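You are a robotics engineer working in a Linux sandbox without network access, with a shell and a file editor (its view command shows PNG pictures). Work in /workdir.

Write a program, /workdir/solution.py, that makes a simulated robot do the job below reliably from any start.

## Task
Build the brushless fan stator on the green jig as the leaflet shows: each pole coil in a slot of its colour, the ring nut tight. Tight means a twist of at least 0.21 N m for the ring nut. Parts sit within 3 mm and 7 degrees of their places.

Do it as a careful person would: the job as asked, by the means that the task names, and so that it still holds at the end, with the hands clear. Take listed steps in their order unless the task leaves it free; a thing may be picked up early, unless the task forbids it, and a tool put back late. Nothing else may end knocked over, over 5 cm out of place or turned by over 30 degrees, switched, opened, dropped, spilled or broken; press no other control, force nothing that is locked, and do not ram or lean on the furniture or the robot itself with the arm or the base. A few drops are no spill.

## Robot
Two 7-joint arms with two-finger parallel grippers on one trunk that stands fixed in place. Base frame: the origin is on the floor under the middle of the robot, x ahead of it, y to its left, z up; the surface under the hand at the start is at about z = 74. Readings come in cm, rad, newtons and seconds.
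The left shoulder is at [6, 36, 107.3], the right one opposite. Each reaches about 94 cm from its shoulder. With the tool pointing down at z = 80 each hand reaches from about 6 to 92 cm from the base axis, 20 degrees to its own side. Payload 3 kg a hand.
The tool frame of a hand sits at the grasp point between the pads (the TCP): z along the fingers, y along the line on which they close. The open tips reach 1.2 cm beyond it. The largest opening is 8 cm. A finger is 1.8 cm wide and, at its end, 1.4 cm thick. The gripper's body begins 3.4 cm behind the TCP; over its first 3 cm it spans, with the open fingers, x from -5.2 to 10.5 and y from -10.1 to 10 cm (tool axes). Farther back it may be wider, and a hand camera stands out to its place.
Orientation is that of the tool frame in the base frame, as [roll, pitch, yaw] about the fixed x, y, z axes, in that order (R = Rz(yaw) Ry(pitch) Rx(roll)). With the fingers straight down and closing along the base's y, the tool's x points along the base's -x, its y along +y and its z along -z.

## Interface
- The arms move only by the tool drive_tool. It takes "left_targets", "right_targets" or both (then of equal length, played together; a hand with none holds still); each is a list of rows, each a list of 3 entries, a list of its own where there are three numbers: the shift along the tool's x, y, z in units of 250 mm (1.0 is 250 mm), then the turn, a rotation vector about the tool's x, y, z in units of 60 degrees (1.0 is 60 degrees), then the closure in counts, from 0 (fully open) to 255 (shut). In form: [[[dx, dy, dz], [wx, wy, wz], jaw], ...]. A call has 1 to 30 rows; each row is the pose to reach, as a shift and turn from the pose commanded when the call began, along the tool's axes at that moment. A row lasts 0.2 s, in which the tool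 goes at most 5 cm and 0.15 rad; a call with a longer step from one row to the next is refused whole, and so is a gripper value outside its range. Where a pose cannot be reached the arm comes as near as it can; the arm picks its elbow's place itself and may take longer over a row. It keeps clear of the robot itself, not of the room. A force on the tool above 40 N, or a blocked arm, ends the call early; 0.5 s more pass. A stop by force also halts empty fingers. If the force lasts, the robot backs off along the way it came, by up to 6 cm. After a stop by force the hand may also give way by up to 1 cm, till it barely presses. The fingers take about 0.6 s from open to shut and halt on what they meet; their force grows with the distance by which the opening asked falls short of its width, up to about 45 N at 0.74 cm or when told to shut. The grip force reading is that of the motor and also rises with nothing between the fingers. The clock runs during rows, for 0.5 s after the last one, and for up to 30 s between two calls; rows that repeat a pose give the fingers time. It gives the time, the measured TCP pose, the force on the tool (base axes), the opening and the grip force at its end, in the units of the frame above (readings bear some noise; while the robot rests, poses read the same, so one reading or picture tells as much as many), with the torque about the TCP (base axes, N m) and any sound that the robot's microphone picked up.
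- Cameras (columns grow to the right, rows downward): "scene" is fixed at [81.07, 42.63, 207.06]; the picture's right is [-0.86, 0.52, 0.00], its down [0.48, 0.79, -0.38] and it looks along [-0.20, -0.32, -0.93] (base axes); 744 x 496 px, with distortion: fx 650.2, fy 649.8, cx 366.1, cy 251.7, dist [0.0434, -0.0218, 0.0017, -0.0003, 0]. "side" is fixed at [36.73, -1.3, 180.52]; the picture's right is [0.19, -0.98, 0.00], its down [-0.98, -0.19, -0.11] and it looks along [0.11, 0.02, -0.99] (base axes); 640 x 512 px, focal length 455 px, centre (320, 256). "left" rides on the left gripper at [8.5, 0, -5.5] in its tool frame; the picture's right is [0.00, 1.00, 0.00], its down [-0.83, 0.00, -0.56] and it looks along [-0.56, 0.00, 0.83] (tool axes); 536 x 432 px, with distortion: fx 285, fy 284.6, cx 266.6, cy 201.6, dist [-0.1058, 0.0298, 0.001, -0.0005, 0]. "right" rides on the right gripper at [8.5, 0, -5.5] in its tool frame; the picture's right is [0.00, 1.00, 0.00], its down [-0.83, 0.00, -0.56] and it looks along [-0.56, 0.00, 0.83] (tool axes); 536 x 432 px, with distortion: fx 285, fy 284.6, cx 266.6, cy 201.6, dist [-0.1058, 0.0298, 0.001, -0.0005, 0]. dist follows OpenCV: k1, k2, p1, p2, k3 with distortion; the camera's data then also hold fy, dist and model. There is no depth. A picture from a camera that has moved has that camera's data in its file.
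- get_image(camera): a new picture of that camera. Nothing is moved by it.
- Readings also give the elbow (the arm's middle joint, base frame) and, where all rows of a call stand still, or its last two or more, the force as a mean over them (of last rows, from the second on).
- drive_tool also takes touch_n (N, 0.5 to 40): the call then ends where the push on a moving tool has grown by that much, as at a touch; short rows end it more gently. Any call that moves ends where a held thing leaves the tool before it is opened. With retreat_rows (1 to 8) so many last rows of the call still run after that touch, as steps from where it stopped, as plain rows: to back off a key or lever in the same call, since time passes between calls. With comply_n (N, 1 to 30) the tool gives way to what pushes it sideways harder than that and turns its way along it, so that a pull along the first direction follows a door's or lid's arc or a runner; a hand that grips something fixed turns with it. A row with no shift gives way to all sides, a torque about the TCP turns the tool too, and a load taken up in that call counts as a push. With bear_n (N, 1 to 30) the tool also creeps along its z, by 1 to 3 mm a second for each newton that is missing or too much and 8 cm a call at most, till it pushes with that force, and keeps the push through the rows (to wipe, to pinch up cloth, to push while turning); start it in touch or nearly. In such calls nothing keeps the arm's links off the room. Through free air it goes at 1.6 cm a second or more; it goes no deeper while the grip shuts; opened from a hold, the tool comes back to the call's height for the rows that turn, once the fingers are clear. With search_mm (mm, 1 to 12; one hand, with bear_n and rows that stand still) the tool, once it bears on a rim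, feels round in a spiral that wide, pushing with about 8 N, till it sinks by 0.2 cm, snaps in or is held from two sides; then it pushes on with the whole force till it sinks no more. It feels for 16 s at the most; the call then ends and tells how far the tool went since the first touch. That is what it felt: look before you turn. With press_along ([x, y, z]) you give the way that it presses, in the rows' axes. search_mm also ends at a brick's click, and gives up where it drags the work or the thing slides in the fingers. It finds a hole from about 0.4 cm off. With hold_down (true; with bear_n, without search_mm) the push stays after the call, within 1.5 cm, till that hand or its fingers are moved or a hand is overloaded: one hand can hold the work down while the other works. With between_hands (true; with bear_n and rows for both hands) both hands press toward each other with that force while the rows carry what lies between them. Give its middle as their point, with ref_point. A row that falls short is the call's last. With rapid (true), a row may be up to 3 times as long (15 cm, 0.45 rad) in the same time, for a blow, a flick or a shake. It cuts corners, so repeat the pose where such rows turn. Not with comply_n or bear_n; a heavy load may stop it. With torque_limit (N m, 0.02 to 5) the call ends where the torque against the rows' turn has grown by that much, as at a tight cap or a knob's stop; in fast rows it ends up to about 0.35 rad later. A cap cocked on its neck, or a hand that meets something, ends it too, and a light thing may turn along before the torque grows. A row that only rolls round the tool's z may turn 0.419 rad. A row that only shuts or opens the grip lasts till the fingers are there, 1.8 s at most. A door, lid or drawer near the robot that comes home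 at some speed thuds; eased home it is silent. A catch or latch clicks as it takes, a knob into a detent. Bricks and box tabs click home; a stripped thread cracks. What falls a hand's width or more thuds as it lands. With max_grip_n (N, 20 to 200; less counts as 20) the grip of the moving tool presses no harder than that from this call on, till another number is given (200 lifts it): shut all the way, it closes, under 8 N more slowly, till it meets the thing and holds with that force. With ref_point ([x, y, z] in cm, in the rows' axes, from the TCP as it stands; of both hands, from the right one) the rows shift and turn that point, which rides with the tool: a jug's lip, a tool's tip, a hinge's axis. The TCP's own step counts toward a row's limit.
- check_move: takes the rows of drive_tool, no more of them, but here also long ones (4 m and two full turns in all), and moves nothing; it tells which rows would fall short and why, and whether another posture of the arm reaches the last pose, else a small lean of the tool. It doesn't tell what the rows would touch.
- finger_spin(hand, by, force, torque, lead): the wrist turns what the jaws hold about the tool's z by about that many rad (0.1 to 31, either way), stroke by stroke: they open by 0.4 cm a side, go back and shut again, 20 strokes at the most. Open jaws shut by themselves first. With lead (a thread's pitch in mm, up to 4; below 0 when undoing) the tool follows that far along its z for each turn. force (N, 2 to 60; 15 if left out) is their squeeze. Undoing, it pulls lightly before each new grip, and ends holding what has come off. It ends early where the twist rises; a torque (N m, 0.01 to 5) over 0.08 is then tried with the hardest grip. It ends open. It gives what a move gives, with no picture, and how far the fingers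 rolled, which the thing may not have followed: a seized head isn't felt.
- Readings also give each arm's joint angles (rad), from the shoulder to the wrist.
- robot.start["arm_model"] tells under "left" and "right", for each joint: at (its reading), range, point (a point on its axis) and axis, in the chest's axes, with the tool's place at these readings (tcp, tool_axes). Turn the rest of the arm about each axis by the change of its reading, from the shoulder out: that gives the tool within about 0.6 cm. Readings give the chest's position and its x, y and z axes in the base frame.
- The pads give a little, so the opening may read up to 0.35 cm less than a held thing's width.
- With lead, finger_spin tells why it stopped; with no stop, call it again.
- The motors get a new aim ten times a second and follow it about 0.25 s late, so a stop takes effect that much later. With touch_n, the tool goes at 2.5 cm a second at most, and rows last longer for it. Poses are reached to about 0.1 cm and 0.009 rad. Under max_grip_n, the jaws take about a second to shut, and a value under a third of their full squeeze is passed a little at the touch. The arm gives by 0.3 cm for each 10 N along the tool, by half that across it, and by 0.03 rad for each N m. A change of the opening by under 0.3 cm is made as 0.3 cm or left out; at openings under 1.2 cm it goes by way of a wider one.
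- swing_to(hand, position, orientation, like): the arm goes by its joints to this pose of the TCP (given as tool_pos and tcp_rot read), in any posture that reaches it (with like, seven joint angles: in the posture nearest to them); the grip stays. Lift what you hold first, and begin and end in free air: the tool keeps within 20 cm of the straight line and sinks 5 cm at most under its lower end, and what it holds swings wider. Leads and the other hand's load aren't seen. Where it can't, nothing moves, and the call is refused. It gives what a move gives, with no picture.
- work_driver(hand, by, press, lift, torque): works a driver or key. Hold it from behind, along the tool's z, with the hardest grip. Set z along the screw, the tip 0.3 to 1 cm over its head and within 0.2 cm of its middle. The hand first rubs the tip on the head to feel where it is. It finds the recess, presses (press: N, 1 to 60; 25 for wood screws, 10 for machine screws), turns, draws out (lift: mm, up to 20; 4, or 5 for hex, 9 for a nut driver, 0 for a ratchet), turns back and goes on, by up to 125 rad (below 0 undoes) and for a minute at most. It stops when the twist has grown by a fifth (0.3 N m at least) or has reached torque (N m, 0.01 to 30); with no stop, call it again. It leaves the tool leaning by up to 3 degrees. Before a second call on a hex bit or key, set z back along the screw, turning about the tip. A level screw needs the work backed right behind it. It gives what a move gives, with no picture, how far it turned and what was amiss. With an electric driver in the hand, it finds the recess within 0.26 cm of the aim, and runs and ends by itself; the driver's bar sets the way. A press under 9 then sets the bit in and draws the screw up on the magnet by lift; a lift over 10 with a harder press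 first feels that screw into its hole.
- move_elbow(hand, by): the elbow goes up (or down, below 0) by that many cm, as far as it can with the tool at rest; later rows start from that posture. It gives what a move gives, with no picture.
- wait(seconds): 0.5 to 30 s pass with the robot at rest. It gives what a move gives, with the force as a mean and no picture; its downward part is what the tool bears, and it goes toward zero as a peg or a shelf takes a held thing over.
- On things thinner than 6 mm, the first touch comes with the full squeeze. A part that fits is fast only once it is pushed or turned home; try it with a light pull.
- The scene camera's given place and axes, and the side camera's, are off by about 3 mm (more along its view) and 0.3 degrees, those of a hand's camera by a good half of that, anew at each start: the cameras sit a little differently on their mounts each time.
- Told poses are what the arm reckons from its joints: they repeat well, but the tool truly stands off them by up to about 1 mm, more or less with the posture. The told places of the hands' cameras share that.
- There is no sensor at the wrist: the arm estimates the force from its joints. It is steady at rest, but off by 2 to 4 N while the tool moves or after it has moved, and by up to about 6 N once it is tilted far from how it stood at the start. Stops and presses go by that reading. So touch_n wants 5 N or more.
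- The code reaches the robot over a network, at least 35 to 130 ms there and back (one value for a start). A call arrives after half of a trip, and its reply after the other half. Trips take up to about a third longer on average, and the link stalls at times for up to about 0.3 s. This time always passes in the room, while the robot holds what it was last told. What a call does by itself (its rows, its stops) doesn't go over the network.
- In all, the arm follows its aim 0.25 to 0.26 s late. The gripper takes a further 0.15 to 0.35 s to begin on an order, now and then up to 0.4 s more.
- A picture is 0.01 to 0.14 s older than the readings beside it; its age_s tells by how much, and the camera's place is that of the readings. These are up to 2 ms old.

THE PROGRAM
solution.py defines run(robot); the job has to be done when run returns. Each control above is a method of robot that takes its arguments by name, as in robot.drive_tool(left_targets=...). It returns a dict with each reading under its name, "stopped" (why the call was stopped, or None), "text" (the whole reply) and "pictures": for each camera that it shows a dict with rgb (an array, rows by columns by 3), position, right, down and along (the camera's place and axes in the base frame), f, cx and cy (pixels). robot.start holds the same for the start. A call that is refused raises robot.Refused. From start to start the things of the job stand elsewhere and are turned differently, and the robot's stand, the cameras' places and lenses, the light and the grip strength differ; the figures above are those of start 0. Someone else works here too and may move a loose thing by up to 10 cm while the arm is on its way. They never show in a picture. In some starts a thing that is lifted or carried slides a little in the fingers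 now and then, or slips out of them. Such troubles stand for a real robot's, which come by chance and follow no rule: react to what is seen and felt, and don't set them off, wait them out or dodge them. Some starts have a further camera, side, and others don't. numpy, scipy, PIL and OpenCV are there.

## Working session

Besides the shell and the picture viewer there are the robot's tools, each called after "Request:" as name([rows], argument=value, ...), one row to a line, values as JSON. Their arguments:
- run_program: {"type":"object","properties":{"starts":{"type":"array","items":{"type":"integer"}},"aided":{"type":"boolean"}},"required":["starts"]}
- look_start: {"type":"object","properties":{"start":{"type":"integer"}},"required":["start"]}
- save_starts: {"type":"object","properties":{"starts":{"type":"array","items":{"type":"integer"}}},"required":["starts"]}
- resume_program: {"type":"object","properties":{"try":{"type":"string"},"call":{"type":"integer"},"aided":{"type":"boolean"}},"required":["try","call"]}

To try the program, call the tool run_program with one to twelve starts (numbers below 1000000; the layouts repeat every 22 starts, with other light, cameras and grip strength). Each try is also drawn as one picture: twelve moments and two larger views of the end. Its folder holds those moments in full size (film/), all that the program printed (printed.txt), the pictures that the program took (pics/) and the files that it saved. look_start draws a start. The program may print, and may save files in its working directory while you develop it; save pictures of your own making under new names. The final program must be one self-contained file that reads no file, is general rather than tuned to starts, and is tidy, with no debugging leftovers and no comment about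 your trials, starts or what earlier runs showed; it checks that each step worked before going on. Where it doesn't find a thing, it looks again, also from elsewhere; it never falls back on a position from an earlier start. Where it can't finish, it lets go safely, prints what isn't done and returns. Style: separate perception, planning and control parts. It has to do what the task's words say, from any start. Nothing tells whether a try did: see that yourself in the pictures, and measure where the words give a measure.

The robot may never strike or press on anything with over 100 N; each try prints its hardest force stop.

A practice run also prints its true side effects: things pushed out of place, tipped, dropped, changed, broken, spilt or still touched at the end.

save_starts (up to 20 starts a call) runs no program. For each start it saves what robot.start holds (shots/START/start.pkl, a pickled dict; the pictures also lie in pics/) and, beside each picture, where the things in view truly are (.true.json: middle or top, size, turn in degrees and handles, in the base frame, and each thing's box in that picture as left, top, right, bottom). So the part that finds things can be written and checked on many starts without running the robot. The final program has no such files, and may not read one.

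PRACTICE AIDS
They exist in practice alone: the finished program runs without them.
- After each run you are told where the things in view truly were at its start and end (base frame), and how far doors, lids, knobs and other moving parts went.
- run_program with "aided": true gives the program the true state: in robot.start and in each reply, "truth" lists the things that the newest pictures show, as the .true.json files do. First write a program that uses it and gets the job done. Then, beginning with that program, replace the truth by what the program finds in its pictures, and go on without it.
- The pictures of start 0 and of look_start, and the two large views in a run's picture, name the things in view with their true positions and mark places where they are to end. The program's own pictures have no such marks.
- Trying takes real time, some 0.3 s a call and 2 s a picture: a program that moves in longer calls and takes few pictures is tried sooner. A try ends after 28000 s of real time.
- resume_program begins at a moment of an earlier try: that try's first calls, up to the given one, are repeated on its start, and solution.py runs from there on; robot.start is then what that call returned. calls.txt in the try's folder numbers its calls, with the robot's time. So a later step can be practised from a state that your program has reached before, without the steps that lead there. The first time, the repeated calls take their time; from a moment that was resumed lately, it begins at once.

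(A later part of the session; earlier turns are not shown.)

```bash
cd /workdir/my; cat src/35_find.py src/40_scene.py src/50_reach.py
```

```text
@dataclass(eq=False)
class Sighting:
    kind: Kind
    pose: np.ndarray
    eye: np.ndarray         # where it was seen from
    score: float            # the evidence, for telling which of two readings of one spot is the better
    quality: float          # the score against that of a perfect match
    shown: float            # the share of the part that the picture shows

    @property
    def position(self):
        return self.pose[:3, 3]

    @property
    def perched(self):
        """Whether it lies on the jig or the stator, not on the table."""
        return place(self.pose, self.kind.shape.corners)[:, 2].min() > TABLE_Z + 1.2

    @property
    def credible(self):
        return self.shown > 0.6 and self.quality > 0.42


def outline_match(view, shape, pose, nudges=np.zeros((1, 2))):
    """How well the picture's edges bear out a shape's, for each nudge in pixels; and the length of those edges."""
    points, normals = view.edges_of(shape, pose)
    if len(points) < 8:
        return np.zeros(len(nudges)), 0.0
    pixels = view.project(points) + nudges[:, None]
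    contrast = view.steepness(pixels, normals) / sample(view.level, pixels)
    return np.mean(contrast ** 2 / (contrast ** 2 + 0.04 ** 2), axis=1) - 0.35, len(points) * shape.spacing


def evidence(view, shape, pose, nudges=np.zeros((1, 2))):
    """Score, quality and share shown of a shape at a pose, from its materials and its edges, for each nudge."""
    points, materials, areas = shape.faces_seen_from(place(inverse(pose), view.eye))
    points = place(pose, points)
    shown = view.shows(points)
    if shown.sum() < 8:
        return np.zeros((3, len(nudges)))
    matched = np.zeros(len(nudges))
    for material in np.unique(materials[shown]):
        chosen = shown & (materials == material)
        matched += sample(view.likeness[material], view.project(points[chosen]) + nudges[:, None]) @ areas[chosen]
    outline, length = outline_match(view, shape, pose, nudges)
    area = areas[shown].sum()
    score = matched - 0.4 * area + 0.5 * outline * length
    return np.array([score, score / (0.6 * area + 0.325 * length), np.full(len(nudges), area / areas.sum())])


def judge(view, kind, pose):
    return Sighting(kind, pose, view.eye, *evidence(view, kind.shape, pose)[:, 0])


def best_placing(view, shape, poses, within, axes=(X, Y)):
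    """Slides each pose along two axes to where it matches best; returns them best first."""
    steps = np.array(list(itertools.product(np.linspace(-within, within, 11), repeat=2))) @ np.array(axes)
    placed = []
    for pose in poses:
        scores = evidence(view, shape, pose, view.project(pose[:3, 3] + steps) - view.project(pose[:3, 3]))[0]
        placed.append((scores.max(), shift(*steps[scores.argmax()]) @ pose))
    return [pose for _, pose in sorted(placed, key=lambda entry: -entry[0])]


# How far a first guess may be off, for a part that stands on the table, has tumbled on it, or is perched on the jig.
ON_TABLE = (1, 1, 0.01, 0.002, 0.002, 0.3)
TUMBLED = (1, 1, 0.15, 0.15, 0.15, 0.3)
PERCHED = (1.5, 1.5, 1.5, 0.3, 0.3, 0.3)


def examine(view, kind, xy, rests, give=ON_TABLE, floor=TABLE_Z):
    """The pose in which a part of this kind best explains the picture near a spot."""
    poses = []
    for rest in rests:
        period = kind.period if abs(rest[2]) > 0.99 else 2 * np.pi
        poses += [kind.resting(rest, yaw, xy, floor) for yaw in np.arange(0, max(period, 0.1), 15 * DEG)]
    likeliest = best_placing(view, kind.shape, poses, 1.0)[:2 + 2 * len(rests)]
    fitted = [judge(view, kind, fit_edges(view, kind.shape, pose, give, reach=3)) for pose in likeliest]
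    return max(fitted, key=lambda sighting: sighting.score)


def examine_fallen(view, kind, xy):
    """The same for a part on the table that may have fallen over. In doubt it is taken to stand."""
    standing, fallen = examine(view, kind, xy, kind.rests[:1]), examine(view, kind, xy, kind.rests[1:], TUMBLED)
    return fallen if tilt_of(fallen.pose) > 12 * DEG and fallen.score > 1.06 * standing.score else standing


def cross_check(views, sighting):
    """A sighting brought into line with several views, and judged by all of them."""
    kind, pose = sighting.kind, sighting.pose
    for reach, view in itertools.product((5, 3, 2), views):
        pose = fit_edges(view, kind.shape, pose, (0.1 * reach,) * 3 + (0.04 * reach,) * 3, reach=reach)
    score, quality, shown = np.hstack([evidence(view, kind.shape, pose) for view in views])
    return replace(sighting, pose=pose, score=score.mean(), quality=quality @ shown / (shown.sum() + 1e-9),
                   shown=np.median(shown))


class Grid:
    """Cells on a level plane; rows run along x and columns along y."""
    CELL = 0.25

    def __init__(self, low, high):
        self.xs, self.ys = (np.arange(a, b, self.CELL) for a, b in zip(low, high))
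        self.xy = np.stack(np.meshgrid(self.xs, self.ys, indexing="ij"), axis=-1)

    def pixels(self, view, z):
        return view.project(np.dstack([self.xy, np.full(self.xy.shape[:2], z)]))

    def disc(self, radius):
        size = 2 * int(radius / self.CELL) + 1
        return cv2.getStructuringElement(cv2.MORPH_ELLIPSE, (size, size))

    def peaks(self, values, radius, least):
        """The spots where the mean of the values within a radius peaks, highest first."""
        mean = cv2.filter2D(values, -1, self.disc(radius) / self.disc(radius).sum())
        mean = cv2.GaussianBlur(mean, (0, 0), 1.5)
        found = (mean > least) & (mean >= cv2.dilate(mean, self.disc(radius + 1)))
        return self.xy[found][np.argsort(-mean[found])]


def likely_spots(view, kind, grid, floor=TABLE_Z):
    pixels = grid.pixels(view, floor + kind.signature_height)
    signature = sample(view.likeness[kind.signature], pixels)
    if kind.is_coil:
        signature += 0.7 * sample(view.likeness["copper"], pixels) * cv2.dilate(signature, grid.disc(0.8))
    elif kind is DISC:
        signature = ramp(signature, 0.4, 1)
    return grid.peaks(signature * sample(view.clear, pixels), kind.radius, 0.22)


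def weed(sightings):
    """Of sightings that claim the same line of sight, keeps the best."""
    kept = []
    for one in sorted(sightings, key=lambda sighting: -sighting.score):
        sight = unit(one.position - one.eye)
        if all(np.linalg.norm(np.cross(other.position - one.position, sight)) > 0.9 + max(other.kind.radius, 1.5)
               for other in kept):
            kept.append(one)
    return kept


def find_hub(views, grid):
    """The hub is where the jig's green rings the six coloured patches. Returns its pose, or None."""
    best, best_score = None, 1.0
    for view in views:
        pixels = grid.pixels(view, JIG_TOP - 0.5)
        for xy in grid.peaks(sample(view.likeness["jig"] * view.clear, pixels), JIG_RADIUS, 0.3)[:2]:
            poses = [shift(*xy, HUB_TOP) @ turn(Z * yaw) for yaw in np.arange(0, np.pi, 12 * DEG)]
            pose = best_placing(view, HUB, best_placing(view, HUB, poses, 2.0)[:4], 0.4)[0]
            score = evidence(view, HUB, pose)[0, 0]
            if score > best_score:
                best, best_score = fit_edges(view, HUB, pose, ON_TABLE, reach=2, grey_weight=0), score
    return best


class TableMap:
    """Where the table is bare, and where leaflets stand on it, from several views."""

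    def __init__(self, views, grid):
        self.grid = grid
        self.bare, pale = np.zeros((2, *grid.xy.shape[:2]), np.uint8)
        for view in views:
            pixels = grid.pixels(view, TABLE_Z)
            bare = np.uint8(sample(view.likeness["table"] * view.clear, pixels) > 0.5)
            patches, _ = ndimage.label(cv2.morphologyEx(bare, cv2.MORPH_OPEN, grid.disc(1.0)))
            self.bare |= (patches > 0) & (np.bincount(patches.ravel())[patches] * grid.CELL ** 2 > 150)
            pale |= sample(view.likeness["paper"] * view.clear, pixels) > 0.5
        large = np.ones((int(15 / grid.CELL) + 1, int(9 / grid.CELL) + 1), np.uint8)
        self.covered = cv2.morphologyEx(1 - self.bare, cv2.MORPH_OPEN, large)
        paper_ahead = cv2.blur(np.float32(pale & self.covered), (int(6 / grid.CELL),) * 2, anchor=(-1, 0))
        feet = (np.diff(np.int8(self.covered), axis=0, prepend=1) > 0) & (paper_ahead > 0.35)
        foot = np.where(feet.any(axis=0), grid.xs[feet.argmax(axis=0)], grid.xs[-1])
        foot = ndimage.grey_opening(foot, int(10 / grid.CELL), mode="nearest")
        self.foot_x = ndimage.grey_closing(foot, int(16 / grid.CELL), mode="nearest")

    def leaflet_foot(self, y):
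        return np.interp(y, self.grid.ys, self.foot_x)

    def share(self, layer, points):
        return sample(np.float32(layer), ((points - self.grid.xy[0, 0]) / self.grid.CELL)[:, ::-1]).mean()

    def on_leaflet(self, xy):
        return xy[0] > self.leaflet_foot(xy[1]) and self.share(self.covered, xy[None]) > 0.5

    def in_the_open(self, xy, radius):
        """Whether a spot has bare table around it, unlike a patch of some larger thing."""
        return self.share(self.bare, xy + circle(radius + 2.8)) > 0.3


def measure_hub(view, hub):
    """The hub's pose as one close picture shows it, or None where its patches can't be made out."""
    pose = best_placing(view, HUB, [hub], 0.5)[0]
    pose = fit_edges(view, HUB, pose, (1, 1, 1, 0.002, 0.002, 0.1), grey_weight=0)
    _, quality, shown = evidence(view, HUB, pose)[:, 0]
    return pose if quality > 0.5 and shown > 0.6 else None


def calibrate(views, hub):
    """From views of the hub with the wrist rolled: the camera's mount error, and the hub's pose for that arm."""
    seen = [(view, pose) for view in views if (pose := measure_hub(view, hub)) is not None]
    if len(seen) < 3:
        return None
    equations = np.vstack([np.column_stack([-view.tool[:3, :3], X, Y]) for view, _ in seen])
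    positions = np.concatenate([pose[:3, 3] - HUB_TOP * Z for _, pose in seen])
    solution = np.linalg.lstsq(equations, positions, rcond=None)[0]
    if np.abs(equations @ solution - positions).max() > 0.2:
        return None
    yaw = yaw_of(hub) + np.mean([wrapped(yaw_of(pose) - yaw_of(hub)) for _, pose in seen])
    return solution[:3], shift(*solution[3:], HUB_TOP) @ turn(Z * yaw)


def measure_twist(view, kind, pose):
    """The pose of a part that may have turned about its own axis, as a round one does in the shutting fingers."""
    starts = [pose @ turn(Z * twist * DEG) for twist in range(-20, 21, 4)]
    start = max(starts, key=lambda start: judge(view, kind, start).score)
    return fit_edges(view, kind.shape, start, (0.01, 0.01, 0.01, 0.002, 0.002, 0.2), start[:3, :3], reach=2)


def measure_hold(view, kind, expected):
    """The pose of a held part in the tool's frame. Between flat pads it can only slide along them and tip."""
    sight = unit(expected[:3, 3] - CAMERA_IN_TOOL[:3, 3])
    axes = view.tool @ frame(np.cross(Y, sight), Y, sight)
    give = (0.4, 0.02, 0.1, 0.005, 0.15, 0.01)

    def merit(pose):
        outline, length = outline_match(view, kind.shape, view.tool @ pose)
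        return outline[0] * length * (1 - 0.05 * distance_between(pose, expected) - 0.2 * angle_between(pose, expected))

    starts = [shift(z=slide) @ turn(Y * tip * DEG) @ expected
              for slide in (0, -0.4, 0.4, 0.8) for tip in (0, -12, 12, -25, 25)]
    pose = max((inverse(view.tool) @ fit_edges(view, kind.shape, view.tool @ start, give, axes[:3, :3])
                for start in starts), key=merit)
    return inverse(view.tool) @ measure_twist(view, kind, view.tool @ pose) if kind is BOARD else pose


def measure_seated(view, kind, seat):
    """A part as a close picture shows it on or near its seat."""
    turns = np.arange(0, kind.period, 10 * DEG) if kind is BOARD else [0]
    start = best_placing(view, kind.shape, [seat @ turn(Z * yaw) for yaw in turns], 0.2)[0]
    return judge(view, kind, fit_edges(view, kind.shape, start, (0.3, 0.3, 0.3, 0.05, 0.05, 0.1), reach=3))


def looks_seated(view, kind, seat):
    seen = measure_seated(view, kind, seat)
    return seen.quality > 0.6 and distance_between(seen.pose, seat) < 0.45 and tilt_of(seen.pose) < 7 * DEG


def measure_nut(view, hub):
    """The height of the nut on its thread, or None where the picture doesn't show it."""
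    poses = [at_height(hub, z) for z in np.arange(TIGHT_NUT_Z - 0.2, NUT.seat_z + 0.3, 0.1)]
    seen = judge(view, NUT, best_placing(view, NUT.shape, poses, 0.05)[0])
    return seen.position[2] if seen.quality > 0.45 else None

WORK_AREA = Grid((30, -66), (122, 58))
SURE_QUALITY = 0.56


class Scene:
    """What is known of the table: the hub, the things to keep clear of, the loose parts and the fitted ones."""

    def __init__(self, views, hub):
        self.hub = hub
        self.fitted = []        # kind and pose
        self.mishaps = []       # side and tool pose
        self.survey(views)

    def survey(self, views):
        self.table = TableMap(views, WORK_AREA)
        self.loose = weed(sighting for view in views for sighting in self.standing_parts(view, WORK_AREA, KINDS))
        self.leaflets, self.clutter = self.leaflet_points(), self.clutter_points()

    def spots_on_table(self, view, grid, kind):
        solids = self.jig_solids() + self.fitted_solids()
        return [xy for xy in likely_spots(view, kind, grid) if not self.table.on_leaflet(xy)
                and not hidden(solids, np.array([[*xy, TABLE_Z + kind.signature_height]]), view.eye)]

    def standing_parts(self, view, grid, kinds):
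        found = [examine(view, kind, xy, kind.rests[:1]) for kind in kinds
                 for xy in self.spots_on_table(view, grid, kind) if self.table.in_the_open(xy, kind.radius)]
        return [sighting for sighting in found if sighting.credible]

    def lying_parts(self, view, grid, kind):
        found = [examine_fallen(view, kind, xy) for xy in self.spots_on_table(view, grid, kind)[:6]]
        return [sighting for sighting in found if sighting.credible]

    def revise(self, view, xy, radius, wanted):
        """Takes in what a new picture shows of the table around a spot. The wanted kind may have fallen over."""
        def in_sight(part):
            return (np.abs(part.position[:2] - xy).max() < radius - 2 and not part.perched
                    and unhidden.shows(place(part.pose, part.kind.shape.corners)).all())

        unhidden = view.past(self.jig_solids() + self.fitted_solids())
        grid = Grid(xy - radius, xy + radius)
        others = [kind for kind in KINDS if kind is not wanted]
        fresh = weed(self.lying_parts(view, grid, wanted) + self.standing_parts(view, grid, others))
        self.loose = fresh + [old for old in self.loose if not in_sight(old) and all(
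            distance_between(old.pose, new.pose) > 2.5 for new in fresh)]
        return [sighting for sighting in fresh if sighting.kind is wanted]

    def revise_jig(self, views, wanted):
        """Takes in whether a part has come down on the jig or the stator, from pictures of them from several sides."""
        hub, found = self.hub[:2, 3], []
        unhidden = [view.past(self.jig_solids() + self.fitted_solids()) for view in views]
        stack_top = max([HUB_TOP] + [pose[2, 3] + kind.shape.bounds[1, 2] for kind, pose in self.fitted])
        for view, floor in itertools.product(unhidden, np.linspace(JIG_TOP, stack_top, 3 if stack_top > 82 else 2)):
            spots = likely_spots(view, wanted, Grid(hub - 11, hub + 11), floor)
            for xy in spots[np.linalg.norm(spots - hub, axis=1) < JIG_RADIUS + 1.5][:3]:
                found.append(cross_check(unhidden, examine(view, wanted, xy, wanted.rests, PERCHED, floor)))
        found = [one for one in found if one.perched and one.credible]
        self.loose = [part for part in self.loose if not part.perched] + weed(found)[:1]

    def missing(self, kind):
        return LEAFLET_ORDER.count(kind) - sum(fitted is kind for fitted, _ in self.fitted)

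    def candidates(self, kind):
        """The best sightings of a kind, no more of them than are still to be fitted."""
        return sorted((part for part in self.loose if part.kind is kind), key=self.doubt)[:self.missing(kind)]

    def doubt(self, part):
        """Below zero for a sure sighting. Far from the jig lie the things of other jobs, which may look alike."""
        far = max(0, distance_between(part.pose, self.hub) - 35)
        hemmed_in = not self.table.in_the_open(part.position[:2], part.kind.radius)
        return SURE_QUALITY - part.quality + 0.01 * far + 0.06 * hemmed_in

    def accounts_for(self, kind):
        return sum(self.doubt(part) < 0 for part in self.candidates(kind)) == self.missing(kind)

    def forget(self, part):
        self.loose = [other for other in self.loose if other is not part]

    def jig_solids(self):
        steps = [(JIG_RADIUS, JIG_TOP), (2.95, HUB_TOP), (0.75, SHAFT_TOP)]
        return [Prism("any", circle(radius, 16), TABLE_Z, top, at_height(self.hub, 0)) for radius, top in steps]

    def fitted_solids(self):
        return [block(*kind.shape.bounds, pose) for kind, pose in self.fitted if kind.is_coil]

    def jig_points(self):
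        rings = [(JIG_RADIUS, JIG_TOP), (JIG_RADIUS, JIG_TOP - 1.6), (4.7, JIG_TOP), (2.95, HUB_TOP), (1.8, HUB_TOP)]
        points = [(*xy, z) for radius, z in rings for xy in circle(radius, 48)]
        points += [(*xy, z) for z in np.linspace(HUB_TOP, SHAFT_TOP, 9) for xy in circle(0.62, 8)]
        points += [(x, y, TABLE_Z + 0.7) for x in (-0.9, 0, 0.9) for y in (-8.1, -7.2, 7.2, 8.1)]       # its two ears
        return with_margin(place(at_height(self.hub, 0), np.array(points)), 0.3)

    def leaflet_points(self):
        slope = np.array([np.sin(LEAFLET_LEAN), 0, np.cos(LEAFLET_LEAN)])
        feet = np.array([(self.table.leaflet_foot(y), y, TABLE_Z) for y in WORK_AREA.ys[::5]])
        return with_margin(np.vstack([feet + along * slope for along in np.arange(0, LEAFLET_LENGTH + 1, 1.5)]), 1.0)

    def clutter_points(self):
        """Whatever else covers the table is taken to be a low heap."""
        xy = WORK_AREA.xy[::4, ::4]
        covered = (self.table.bare[::4, ::4] == 0) & (xy[..., 0] < self.table.leaflet_foot(xy[..., 1]) - 1)
        known = [(self.hub[:2, 3], 10.5)] + [(part.position[:2], part.kind.radius + 3) for part in self.loose]
        for middle, radius in known:
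            covered &= np.linalg.norm(xy - middle, axis=-1) > radius
        height = np.minimum(0.5 + ndimage.distance_transform_edt(covered), 4.2)
        return with_margin(np.dstack([xy, TABLE_Z + height])[covered], 0.0)

    def obstacles(self, but=None):
        """Points on everything in the hand's way but one part, each with the distance to keep from it."""
        clutter = self.clutter
        for part in self.loose:
            away = np.linalg.norm(clutter[:, :2] - part.position[:2], axis=1)
            if np.sum(away < 2) > 6 and self.doubt(part) < 0:       # it lies on that thing, which so is flat
                clutter = clutter[away > 14]
        loose = [with_margin(place(part.pose, part.kind.shape.points), 0.35) for part in self.loose if part is not but]
        fitted = [with_margin(place(pose, kind.shape.points), 0.0) for kind, pose in self.fitted]
        return np.vstack([self.leaflets, clutter, self.jig_points()] + loose + fitted)


def with_margin(points, margin):
    return np.column_stack([points, np.full(len(points), margin)])


# ======================================================================================================================
# Planning
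# ======================================================================================================================

SHOULDER = {"left": np.array([6.0, 36.0, 107.3]), "right": np.array([6.0, -36.0, 107.3])}
MID_ROLL = {"left": -45 * DEG, "right": 45 * DEG}
UPPER_ARM, FOREARM, FOREARM_KINK, WRIST_OFFSET, HAND_LENGTH = 32.66, 39.28, 12.1 * DEG, 8.8, 20.7
HAND_DOWN = frame(-X, Y, -Z)


def hand_pose(position, yaw=0.0):
    """Fingers straight down; the camera looks toward the yaw."""
    return shift(*position) @ turn(Z * yaw) @ HAND_DOWN


def bearing(side, position):
    away = position[:2] - SHOULDER[side][:2]
    return np.arctan2(away[1], away[0])


def posture(side, tool):
    """With the elbow up: the reach to spare, the wrist's roll from the middle of its range, and its bend."""
    fingers = tool[:3, 2]
    flange = tool[:3, 3] - HAND_LENGTH * fingers - SHOULDER[side]
    forearm = unit(flange)
    for _ in range(3):
        ahead = forearm + 0.1 * unit(flange)
        outward = unit(ahead - (ahead @ fingers) * fingers)
        wrist = flange - WRIST_OFFSET * outward
        span = np.linalg.norm(wrist)
        dip = FOREARM_KINK + np.arccos(min(1, (span ** 2 + FOREARM ** 2 - UPPER_ARM ** 2) / (2 * span * FOREARM)))
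        line = wrist / span
        forearm = line * np.cos(dip) - unit(Z - line[2] * line) * np.sin(dip)
    roll = np.arctan2(-outward @ tool[:3, 1], -outward @ tool[:3, 0])
    return UPPER_ARM + FOREARM - span, wrapped(roll - MID_ROLL[side]), np.arctan2(forearm @ outward, forearm @ fingers)


def strain(side, tool):
    """A cost for how awkward a pose is for an arm; infinite where it is out of reach."""
    spare, roll, bend = posture(side, tool)
    lean = np.arccos(np.clip(-tool[2, 2], -1, 1))
    if spare < 0.2 or abs(roll) > 160 * DEG or bend < min(lean, 20 * DEG):
        return np.inf
    return 1 / spare + max(0, abs(roll) - 110 * DEG) / (40 * DEG) + 0.2 * abs(roll) + 2 * lean


def lean_of(tool):
    """The turn that takes the fingers from straight down to where they point, as a rotation vector."""
    return rotation_between(np.eye(4), turn_onto(-Z, tool[:3, 2]))


def hand_yaw(tool):
    return yaw_of(turn(-lean_of(tool)) @ tool @ HAND_DOWN)


def glide(side, start, end, step, step_angle=0.13):
    """Poses along the straight line to the end, rolling the way round that the wrist has room for."""
    way_round = (posture(side, end)[1] - posture(side, start)[1]
                 + bearing(side, end[:3, 3]) - bearing(side, start[:3, 3]))
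    yaw, lean = hand_yaw(start), lean_of(start)
    yaw_change = way_round + wrapped(hand_yaw(end) - yaw - way_round)
    lean_change = lean_of(end) - lean
    sweep = abs(yaw_change) + np.linalg.norm(lean_change)
    count = int(np.ceil(max(distance_between(start, end) / step, sweep / step_angle, 1)))
    return [moved_to(turn(lean + part * lean_change) @ turn(Z * (yaw + part * yaw_change)) @ HAND_DOWN,
                     start[:3, 3] + part * (end[:3, 3] - start[:3, 3])) for part in np.arange(1, count + 1) / count]


def raised(pose, by):
    return shift(z=by) @ pose


def at_height(pose, z):
    return raised(pose, z - pose[2, 3])
```

```bash
cd /workdir/my; cat src/60_plan.py src/70_arm.py
```

```text
TRAVEL_Z, CARRY_Z = 89.0, 81.0
APPROACH_ROOM, RELEASE_ROOM = 1.4, 0.45         # how much wider than the part the fingers stand
COIL_SEAT = shift(4.02, 0, COILS[0].seat_z - HUB_TOP)       # in the frame of a slot
MAX_LEAN = 57 * DEG
SETTLES_UPRIGHT = 24 * DEG      # the tilt from which a part still falls onto its foot
DOVETAIL_FOOT = np.array([-1.6, 0, -0.7])


def box_clearance(obstacles, pose, boxes):
    local = (obstacles[:, :3] - pose[:3, 3]) @ pose[:3, :3]
    near = np.all((local > boxes[:, 0].min(axis=0) - 3) & (local < boxes[:, 1].max(axis=0) + 3), axis=1)
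    outside = np.maximum(boxes[:, None, 0] - local[near], local[near] - boxes[:, None, 1]).max(axis=2)
    return (outside - obstacles[near, 3]).min(initial=2.0)


def lowest_point(tool, gap):
    return tool[2, 3] + (hand_boxes(gap) * tool[2, :3]).min(axis=1).sum(axis=1).min()


def clearance(obstacles, tool, gap, load=None):
    """The room that is left around the hand and around its load."""
    room = box_clearance(obstacles, tool, hand_boxes(gap)) if lowest_point(tool, gap) > TABLE_Z + 0.25 else -1.0
    if load:
        room = min(room, box_clearance(obstacles, tool @ load.pose, load.kind.shape.bounds[None]))
    return room


def room_from_above(obstacles, tool, gap):
    """The least room on the way straight down to a pose."""
    obstacles = obstacles[np.abs(obstacles[:, :2] - tool[:2, 3]).max(axis=1) < 30]
    room = np.inf
    for height in (0, 0.8, 1.6, 2.5, 3.5, 5, 7, 10):
        room = min(room, clearance(obstacles, raised(tool, height), gap))
        if room < -0.2:
            break
    return room


def route(side, start, goal, obstacles, gap, load=None):
    """Waypoints up, across and down, as low as is safe; None where there is no way."""
    if distance_between(start, at_height(goal, start[2, 3])) < 1.2 and angle_between(start, goal) < 11 * DEG:
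        return [at_height(goal, max(start[2, 3], goal[2, 3])), goal]
    for z in np.arange(CARRY_Z if load else TRAVEL_Z, 108, 1.5):
        way = [at_height(start, max(z, start[2, 3])), at_height(goal, max(z, goal[2, 3])), goal]
        across = [way[0]] + glide(side, way[0], way[1], 1.0, 0.1)
        if all(clearance(obstacles, pose, gap, load) > 0.3 and posture(side, pose)[0] > 0.1 for pose in across):
            return way
    return None


@dataclass(eq=False)
class Load:
    kind: Kind
    pose: np.ndarray        # in the tool's frame
    gap: float


@dataclass(eq=False)
class Grip:
    pose: np.ndarray        # of the tool, in the part's frame
    width: float
    flaw: float = 0.0       # a cost for being less than square, flat and central


@dataclass(eq=False)
class Move:
    """An arm takes a part with a grip and brings it to a goal: its place in the stator, or a spot on the table."""
    side: str
    grip: Grip
    goal: np.ndarray
    final: bool
    cost: float


def effort(scene, side, tool):
    """The strain of a pose, and more for each time that something went wrong there."""
    mishaps = sum(side == their_side and distance_between(tool, pose) < 3 and angle_between(tool, pose) < 0.3
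                  for their_side, pose in scene.mishaps)
    return strain(side, tool) + (1.5 * mishaps if mishaps < 3 else np.inf)


def fitting_grips(kind):
    """The grips with which a part can be fitted. A coil's dovetail has to point at the camera."""
    if not kind.is_coil:
        return [Grip(hand_pose((0, 0, 1.0), yaw), kind.width) for yaw in np.arange(24) * 15 * DEG]
    return [Grip(shift(0.35 + 0.8 * min(pitch, 0), 0, 0.9 + 2 * abs(pitch)) @ turn(Y * pitch) @ HAND_DOWN, kind.width)
            for pitch in np.array([0, 4, -4, 7, -7, 10, -10]) * DEG]


def pinch(kind, pose):
    """The grip that results as the fingers shut on a part from a pose in its frame; None unless it is sound.

    Both pads have to meet the part well inside their rims, and nearly opposite each other.
    """
    points = place(inverse(pose), kind.shape.skin)
    off_pad = np.maximum(np.abs(points[:, 0]) - 0.9, np.abs(points[:, 2] - 0.25) - 0.95)
    inside = points[off_pad < -0.3]
    if len(inside) == 0:
        return None
    near = points[off_pad < 0.2, 1]
    low, high = near.min(), near.max()
    if inside[:, 1].min() > low + 0.15 or inside[:, 1].max() < high - 0.15 or not 1.2 < high - low < 6.4:
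        return None
    on_pad = points[off_pad < 0]
    patches = [on_pad[depth < depth.min() + 0.1][:, ::2] for depth in (on_pad[:, 1], -on_pad[:, 1])]
    apart = np.maximum(*(a.min(axis=0) - b.max(axis=0) for a, b in (patches, patches[::-1])))
    slant = np.linalg.norm(np.maximum(apart, 0)) / (high - low)
    if slant > 0.25:
        return None
    flatness = sum(ramp(np.linalg.det(np.cov(patch.T, bias=True)), 0, 0.002) for patch in patches)
    lever = np.linalg.norm(np.vstack(patches).mean(axis=0) - place(inverse(pose), kind.balance)[::2])
    return Grip(pose @ shift(y=(low + high) / 2), high - low, 6 * slant + 0.7 * (2 - flatness) + 0.6 * lever)


def grips_on(part, yaws, rolls):
    """Sound grips on a part as it lies. The yaws count from the level line about which it would be righted."""
    kind, floor = part.kind, place(part.pose, part.kind.shape.corners)[:, 2].min()
    first_yaw = np.arctan2(*part.pose[1::-1, 2]) if np.sin(tilt_of(part.pose)) > 0.15 else yaw_of(part.pose)
    for yaw, roll, pitch in itertools.product(yaws, rolls, range(-55, 56, 5)):
        hand = turn(Z * (first_yaw + yaw * DEG)) @ turn(X * roll * DEG) @ turn(Y * pitch * DEG) @ HAND_DOWN
        hand = moved_to(hand, place(part.pose, kind.balance))
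        for aside, back in itertools.product((0, 0.5, -0.5), (0.2, 0.7, 1.2, 1.7)):
            tool = hand @ shift(aside, 0, -back)
            lift = max(0, floor + 0.35 - lowest_point(tool, 5.0))
            grip = pinch(kind, inverse(part.pose) @ raised(tool, lift)) if lift < 0.6 else None
            if grip:
                yield grip


def passes_over(kind, pose, grip):
    """Whether the fingers get down to a grip and shut on it without meeting the rest of the part."""
    points = with_margin(place(pose, kind.shape.points), 0.1)
    steps = [(0, 0.5)] + [(height, APPROACH_ROOM) for height in (0, 0.8, 1.6, 2.4)]
    return all(clearance(points, raised(pose @ grip.pose, height), grip.width + room) > 0 for height, room in steps)


def seats(kind, hub, fitted):
    """The poses in which a part may end."""
    if not kind.is_coil:
        turns = np.arange(0, 2 * np.pi, kind.period or 30 * DEG)
        return [at_height(hub, kind.seat_z) @ turn(Z * yaw) for yaw in turns]
    poses = [hub @ turn(Z * slot * 60 * DEG) @ COIL_SEAT for slot in range(6) if SLOT_COLOURS[slot] == kind.signature]
    return [pose for pose in poses if all(distance_between(pose, taken) > 2 for _, taken in fitted)]


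def lowest_release(tool):
    """Over the shaft the hand's body has to stay above its tip; a ring drops the rest of the way."""
    return at_height(tool, max(tool[2, 3], SHAFT_TOP - 3.4 + 0.15))


def fitting_move(scene, part, sides, obstacles):
    """The easiest way to take a part straight to its place, or None."""
    if tilt_of(part.pose) > 10 * DEG:
        return None
    options = []
    for side, grip in itertools.product(sides, fitting_grips(part.kind)):
        pick = part.pose @ grip.pose
        pick_cost = effort(scene, side, pick) + 0.3 * sides.index(side)
        for seat in seats(part.kind, scene.hub, scene.fitted) if np.isfinite(pick_cost) else ():
            cost = pick_cost + effort(scene, side, seat @ grip.pose) + 0.1 * angle_between(pick, seat @ grip.pose)
            if np.isfinite(cost):
                options.append(Move(side, grip, seat, True, cost))
    rooms = {}
    for wanted_room, move in itertools.product((0.6, 0.0), sorted(options, key=lambda move: move.cost)):
        if move.grip not in rooms:
            rooms[move.grip] = room_from_above(obstacles, part.pose @ move.grip.pose, move.grip.width + APPROACH_ROOM)
        if rooms[move.grip] > wanted_room and (
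                not part.kind.is_coil or room_from_above(obstacles, move.goal @ move.grip.pose, move.grip.width) > -0.1):
            return move
    return None


def free_spots(scene, obstacles, near, count=5):
    """Spots of bare table with much room around them, handy to the hub and to a given place."""
    xy = WORK_AREA.xy[::8, ::8].reshape(-1, 2)
    from_hub = np.linalg.norm(xy - scene.hub[:2, 3], axis=1)
    reach = np.min([np.linalg.norm(xy - SHOULDER[side][:2], axis=1) for side in SIDES], axis=0)
    xy = xy[(from_hub > 13) & (from_hub < 32) & (reach < 74) & (reach > 42)]
    room = cKDTree(obstacles[:, :2]).query(xy)[0]
    cost = 0.05 * np.linalg.norm(xy - near[:2], axis=1) - 0.5 * np.minimum(room, 9)
    spots = []
    for index in np.argsort(cost):
        if room[index] > 5 and all(np.linalg.norm(xy[index] - spot) > 7 for spot in spots):
            spots.append(xy[index])
    return spots[:count]


def righted(kind, pose, grip):
    """A held part on the table at the origin, swung about the line between the pads as upright as the hand allows."""
    swung = [pose @ turn(grip.pose[:3, 1] * swing * DEG) for swing in sorted(range(-124, 125, 4), key=abs)]
    for option in sorted(swung, key=lambda option: round(tilt_of(option), 2)):
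        option = moved_to(option, (0, 0, 0))
        option = raised(option, TABLE_Z - place(option, kind.shape.corners)[:, 2].min())
        tool = option @ grip.pose
        if tool[2, 2] < -np.cos(MAX_LEAN) and lowest_point(tool, grip.width + APPROACH_ROOM) > TABLE_Z + 0.3:
            return option
    return None


def set_down_options(scene, side, grip, pose, spots):
    """The cost and pose of each way to bring a part from the origin to a free spot."""
    for (rank, spot), yaw in itertools.product(enumerate(spots), np.arange(-6, 6) * 30 * DEG):
        goal = shift(*spot) @ turn(Z * yaw) @ pose
        cost = 0.3 * rank + 0.1 * abs(yaw) + effort(scene, side, goal @ grip.pose)
        if np.isfinite(cost):
            yield cost, goal


def staging_move(scene, part, picks, sides, obstacles):
    """The easiest way to put a part down where it can be taken for fitting, or else to get it nearer to upright."""
    spots = free_spots(scene, obstacles, part.position)
    options = [replace(pick, goal=goal, cost=pick.cost + cost)
               for pick in picks for cost, goal in set_down_options(scene, pick.side, pick.grip, pick.goal, spots)]
    best = None
    for move in sorted(options, key=lambda move: move.cost):
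        if best and move.cost > best.cost - 0.8:
            break
        if room_from_above(obstacles, move.goal @ move.grip.pose, move.grip.width + APPROACH_ROOM) < 0.5:
            continue
        if tilt_of(move.goal) > SETTLES_UPRIGHT:
            return best or move
        then = fitting_move(scene, replace(part, pose=settled(part.kind, move.goal)), sides, obstacles)
        if then and (best is None or move.cost + then.cost < best.cost):
            best = replace(move, cost=move.cost + then.cost)
    return best


def settled(kind, pose):
    """How a part comes to lie once it is let go on the table."""
    if tilt_of(pose) > SETTLES_UPRIGHT:
        return pose
    return kind.resting(-Z, yaw_of(turn_onto(pose[:3, 2], Z) @ pose), pose[:2, 3])


def ways_to_take(scene, part, grips, obstacles, least_room, count=8):
    """The best few ways to take a part as it lies; each has the part's righted pose as its goal."""
    reachable = []
    for grip in grips:
        cost, side = min((effort(scene, side, part.pose @ grip.pose), side) for side in SIDES)
        goal = righted(part.kind, part.pose, grip) if np.isfinite(cost) else None
        if goal is not None:
            cost += grip.flaw + 4 * tilt_of(goal) + 2 * (tilt_of(goal) > SETTLES_UPRIGHT)
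            reachable.append(Move(side, grip, goal, False, cost))
    picks = []
    for move in sorted(reachable, key=lambda move: move.cost):
        if len(picks) == count and move.cost > picks[-1].cost:
            break
        room = room_from_above(obstacles, part.pose @ move.grip.pose, move.grip.width + APPROACH_ROOM)
        if room > least_room and all(passes_over(part.kind, pose, move.grip) for pose in (part.pose, move.goal)):
            move.cost += 1.5 * max(0, 1 - room) + 3 * max(0, 0.3 - room)
            picks = sorted(picks + [move], key=lambda move: move.cost)[:count]
    return picks


def plan_move(scene, part, sides):
    """What to do next with a part, or None; sides lists the arms, the one to prefer first."""
    obstacles = scene.obstacles(but=part)
    move = fitting_move(scene, part, sides, obstacles)
    if move is None:
        grips = grips_on(part, range(0, 360, 90), [0])
        move = staging_move(scene, part, ways_to_take(scene, part, grips, obstacles, 0), sides, obstacles)
    if move is None or (not move.final and tilt_of(move.goal) > max(SETTLES_UPRIGHT, tilt_of(part.pose) - 70 * DEG)):
        grips = grips_on(part, range(0, 360, 10), [0, 6, -6, 12, -12])
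        move = staging_move(scene, part, ways_to_take(scene, part, grips, obstacles, -0.2), sides, obstacles)
    return move


def spare_place(scene, side, tool, load):
    """A pose on the table for a part that can't be fitted as it is held, or None."""
    obstacles, grip = scene.obstacles(), Grip(inverse(load.pose), load.gap)
    pose = righted(load.kind, tool @ load.pose, grip)
    spots = free_spots(scene, obstacles, tool[:3, 3]) if pose is not None else []
    for _, goal in sorted(set_down_options(scene, side, grip, pose, spots), key=lambda option: option[0]):
        if room_from_above(obstacles, goal @ grip.pose, load.gap + APPROACH_ROOM) > 0.3:
            return goal
    return None


def seating_pose(seat, load):
    """The tool's pose that puts its load on a seat. A tip too small to be measured well isn't made up for."""
    tool = seat @ inverse(load.pose)
    if np.linalg.norm(lean_of(tool)) < 2.5 * DEG:
        tool = turn(-lean_of(tool)) @ tool
    leading = DOVETAIL_FOOT if load.kind.is_coil else -0.7 * Z
    return shift(*(place(seat, leading) - place(tool @ load.pose, leading))) @ tool


def nearest_alike(kind, pose, reference):
    """Of the poses in which a part looks the same, the nearest to a given one."""
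    twist = yaw_of(inverse(reference) @ pose)
    return pose @ turn(Z * ((wrapped(twist, kind.period) if kind.period else 0) - twist))


def hover_pose(obstacles, pick, gaps):
    """Drawn back along the fingers from a grip, so that the camera sees the part, and high enough to be free."""
    pose = pick @ shift(z=-10)
    while pose[2, 3] < 96 and min(room_from_above(obstacles, pose, gap) for gap in gaps) < 0.3:
        pose = raised(pose, 1)
    return pose


def viewpoint(side, xy, height, roll=0.0):
    """A pose from which the camera looks down on a spot, drawn back where the arm is too short; None if too far."""
    outward = np.r_[unit(xy - SHOULDER[side][:2]), 0]
    for back in np.arange(0, 18, 1.0):
        pose = hand_pose(np.r_[xy, height] - back * outward, bearing(side, xy) + roll)
        if posture(side, pose)[0] > 2.0 and np.isfinite(strain(side, pose)):
            return pose
    return None

# ======================================================================================================================
# Control
# ======================================================================================================================

class Setback(Exception):
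    """A step didn't work; the caller looks at how things stand and tries again."""


SQUEEZE = 0.45          # by how much the opening asked for falls short of a held part's width


def jaw_for(gap):
    return int(np.clip(round(255 * (1 - gap / FULL_GAP)), 0, 255))


class Arm:
    """Moves one arm through poses. Every call starts from the measured pose, so errors don't add up."""

    MAX_ROWS, MAX_TURN = 28, 2.6

    def __init__(self, robot, side):
        self.robot, self.side = robot, side
        self.jaw = 0
        self.mount_error, self.table_colour = np.zeros(3), None
        self.read(robot.start)
        self.easy_joints = self.joints

    def read(self, reply):
        self.pose = shift(*reply[f"{self.side}_tool_pos"])
        self.pose[:3, :3] = Rotation.from_euler("xyz", reply[f"{self.side}_tcp_rot"]).as_matrix()
        self.gap = reply[f"{self.side}_finger_gap"]
        self.joints = list(reply[f"{self.side}_joint angles"])

    def order(self, control, **arguments):
        """Calls one of the robot's controls; returns why it stopped early, or None."""
        try:
            reply = control(**arguments)
        except self.robot.Refused as refusal:
            raise Setback(f"the robot refused: {refusal}") from None
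        self.read(reply)
        return reply["stopped"]

    def rows(self, poses):
        return [[(place(inverse(self.pose), pose[:3, 3]) / 25).tolist(),
                 (rotation_between(self.pose, pose) / (60 * DEG)).tolist(), self.jaw] for pose in poses]

    def drive(self, poses, **options):
        """Runs through the poses in as few calls as may be; returns why the robot stopped early, or None."""
        poses = list(poses)
        while poses:
            count = len(list(itertools.takewhile(lambda pose: angle_between(self.pose, pose) < self.MAX_TURN,
                                                 poses[:self.MAX_ROWS])))
            if distance_between(self.pose, poses[0]) > 4.95 or angle_between(self.pose, poses[0]) > 0.149:
                return "the arm fell short"
            stopped = self.order(self.robot.drive_tool, **{f"{self.side}_targets": self.rows(poses[:count])}, **options)
            if stopped:
                return stopped
            poses = poses[count:]
        return None

    def follow(self, waypoints, step=4.0, settle=2):
        """Goes through free air along straight lines, and checks that the hand got there."""
        poses = [self.pose]
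        for waypoint in waypoints:
            poses += glide(self.side, poses[-1], waypoint, step)
        stopped = self.drive(poses[1:] + poses[-1:] * settle)
        if stopped:
            raise Setback(stopped)
        if distance_between(self.pose, poses[-1]) > 0.6 or angle_between(self.pose, poses[-1]) > 0.04:
            raise Setback(f"the {self.side} arm fell short")

    def trim(self, target, within=0.025):
        """Takes out what is left of the last move's error."""
        for _ in range(3):
            if distance_between(self.pose, target) < within and angle_between(self.pose, target) < 0.006:
                break
            self.follow([target])

    def feel(self, target, step=0.4):
        """Goes slowly toward the target and stops at a touch; returns whether there was one."""
        stopped = self.drive(glide(self.side, self.pose, target, step), touch_n=6)
        if stopped and "force on the tool changed" not in stopped:
            raise Setback(stopped)
        return bool(stopped)

    def feel_round(self):
        """From a touch on a rim, circles under a light push till what is held sinks in."""
        self.drive([self.pose] * 2, bear_n=8, search_mm=4)

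    def untwist(self):
        """Swings the joints back to a posture like that of the start; the hand ends where it is."""
        orientation = Rotation.from_matrix(self.pose[:3, :3]).as_euler("xyz").tolist()
        self.order(self.robot.swing_to, hand=self.side, position=self.pose[:3, 3].tolist(), orientation=orientation,
                   like=self.easy_joints)

    def open_to(self, gap):
        self.jaw = jaw_for(gap)
        self.drive([self.pose] * 2)

    def shut(self):
        """Shuts the fingers on what is between them, then eases them to a squeeze that suits a small part."""
        self.jaw = 255
        self.drive([self.pose])
        self.jaw = jaw_for(self.gap - SQUEEZE)

    def spin(self, by, torque):
        """Turns what the fingers hold along the thread; returns whether the twist rose to the torque."""
        lead = THREAD_PITCH_MM * float(np.sign(by))
        stopped = self.order(self.robot.finger_spin, hand=self.side, by=by, torque=torque, lead=lead)
        self.jaw = jaw_for(self.gap)
        return "rose to the torque" in (stopped or "")

    def look(self):
        picture = self.robot.get_image(camera=self.side)["pictures"][self.side]
        if self.table_colour is None:
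            self.table_colour = table_colour(picture)
        return View(picture, self.gap, self.mount_error, self.table_colour)
```

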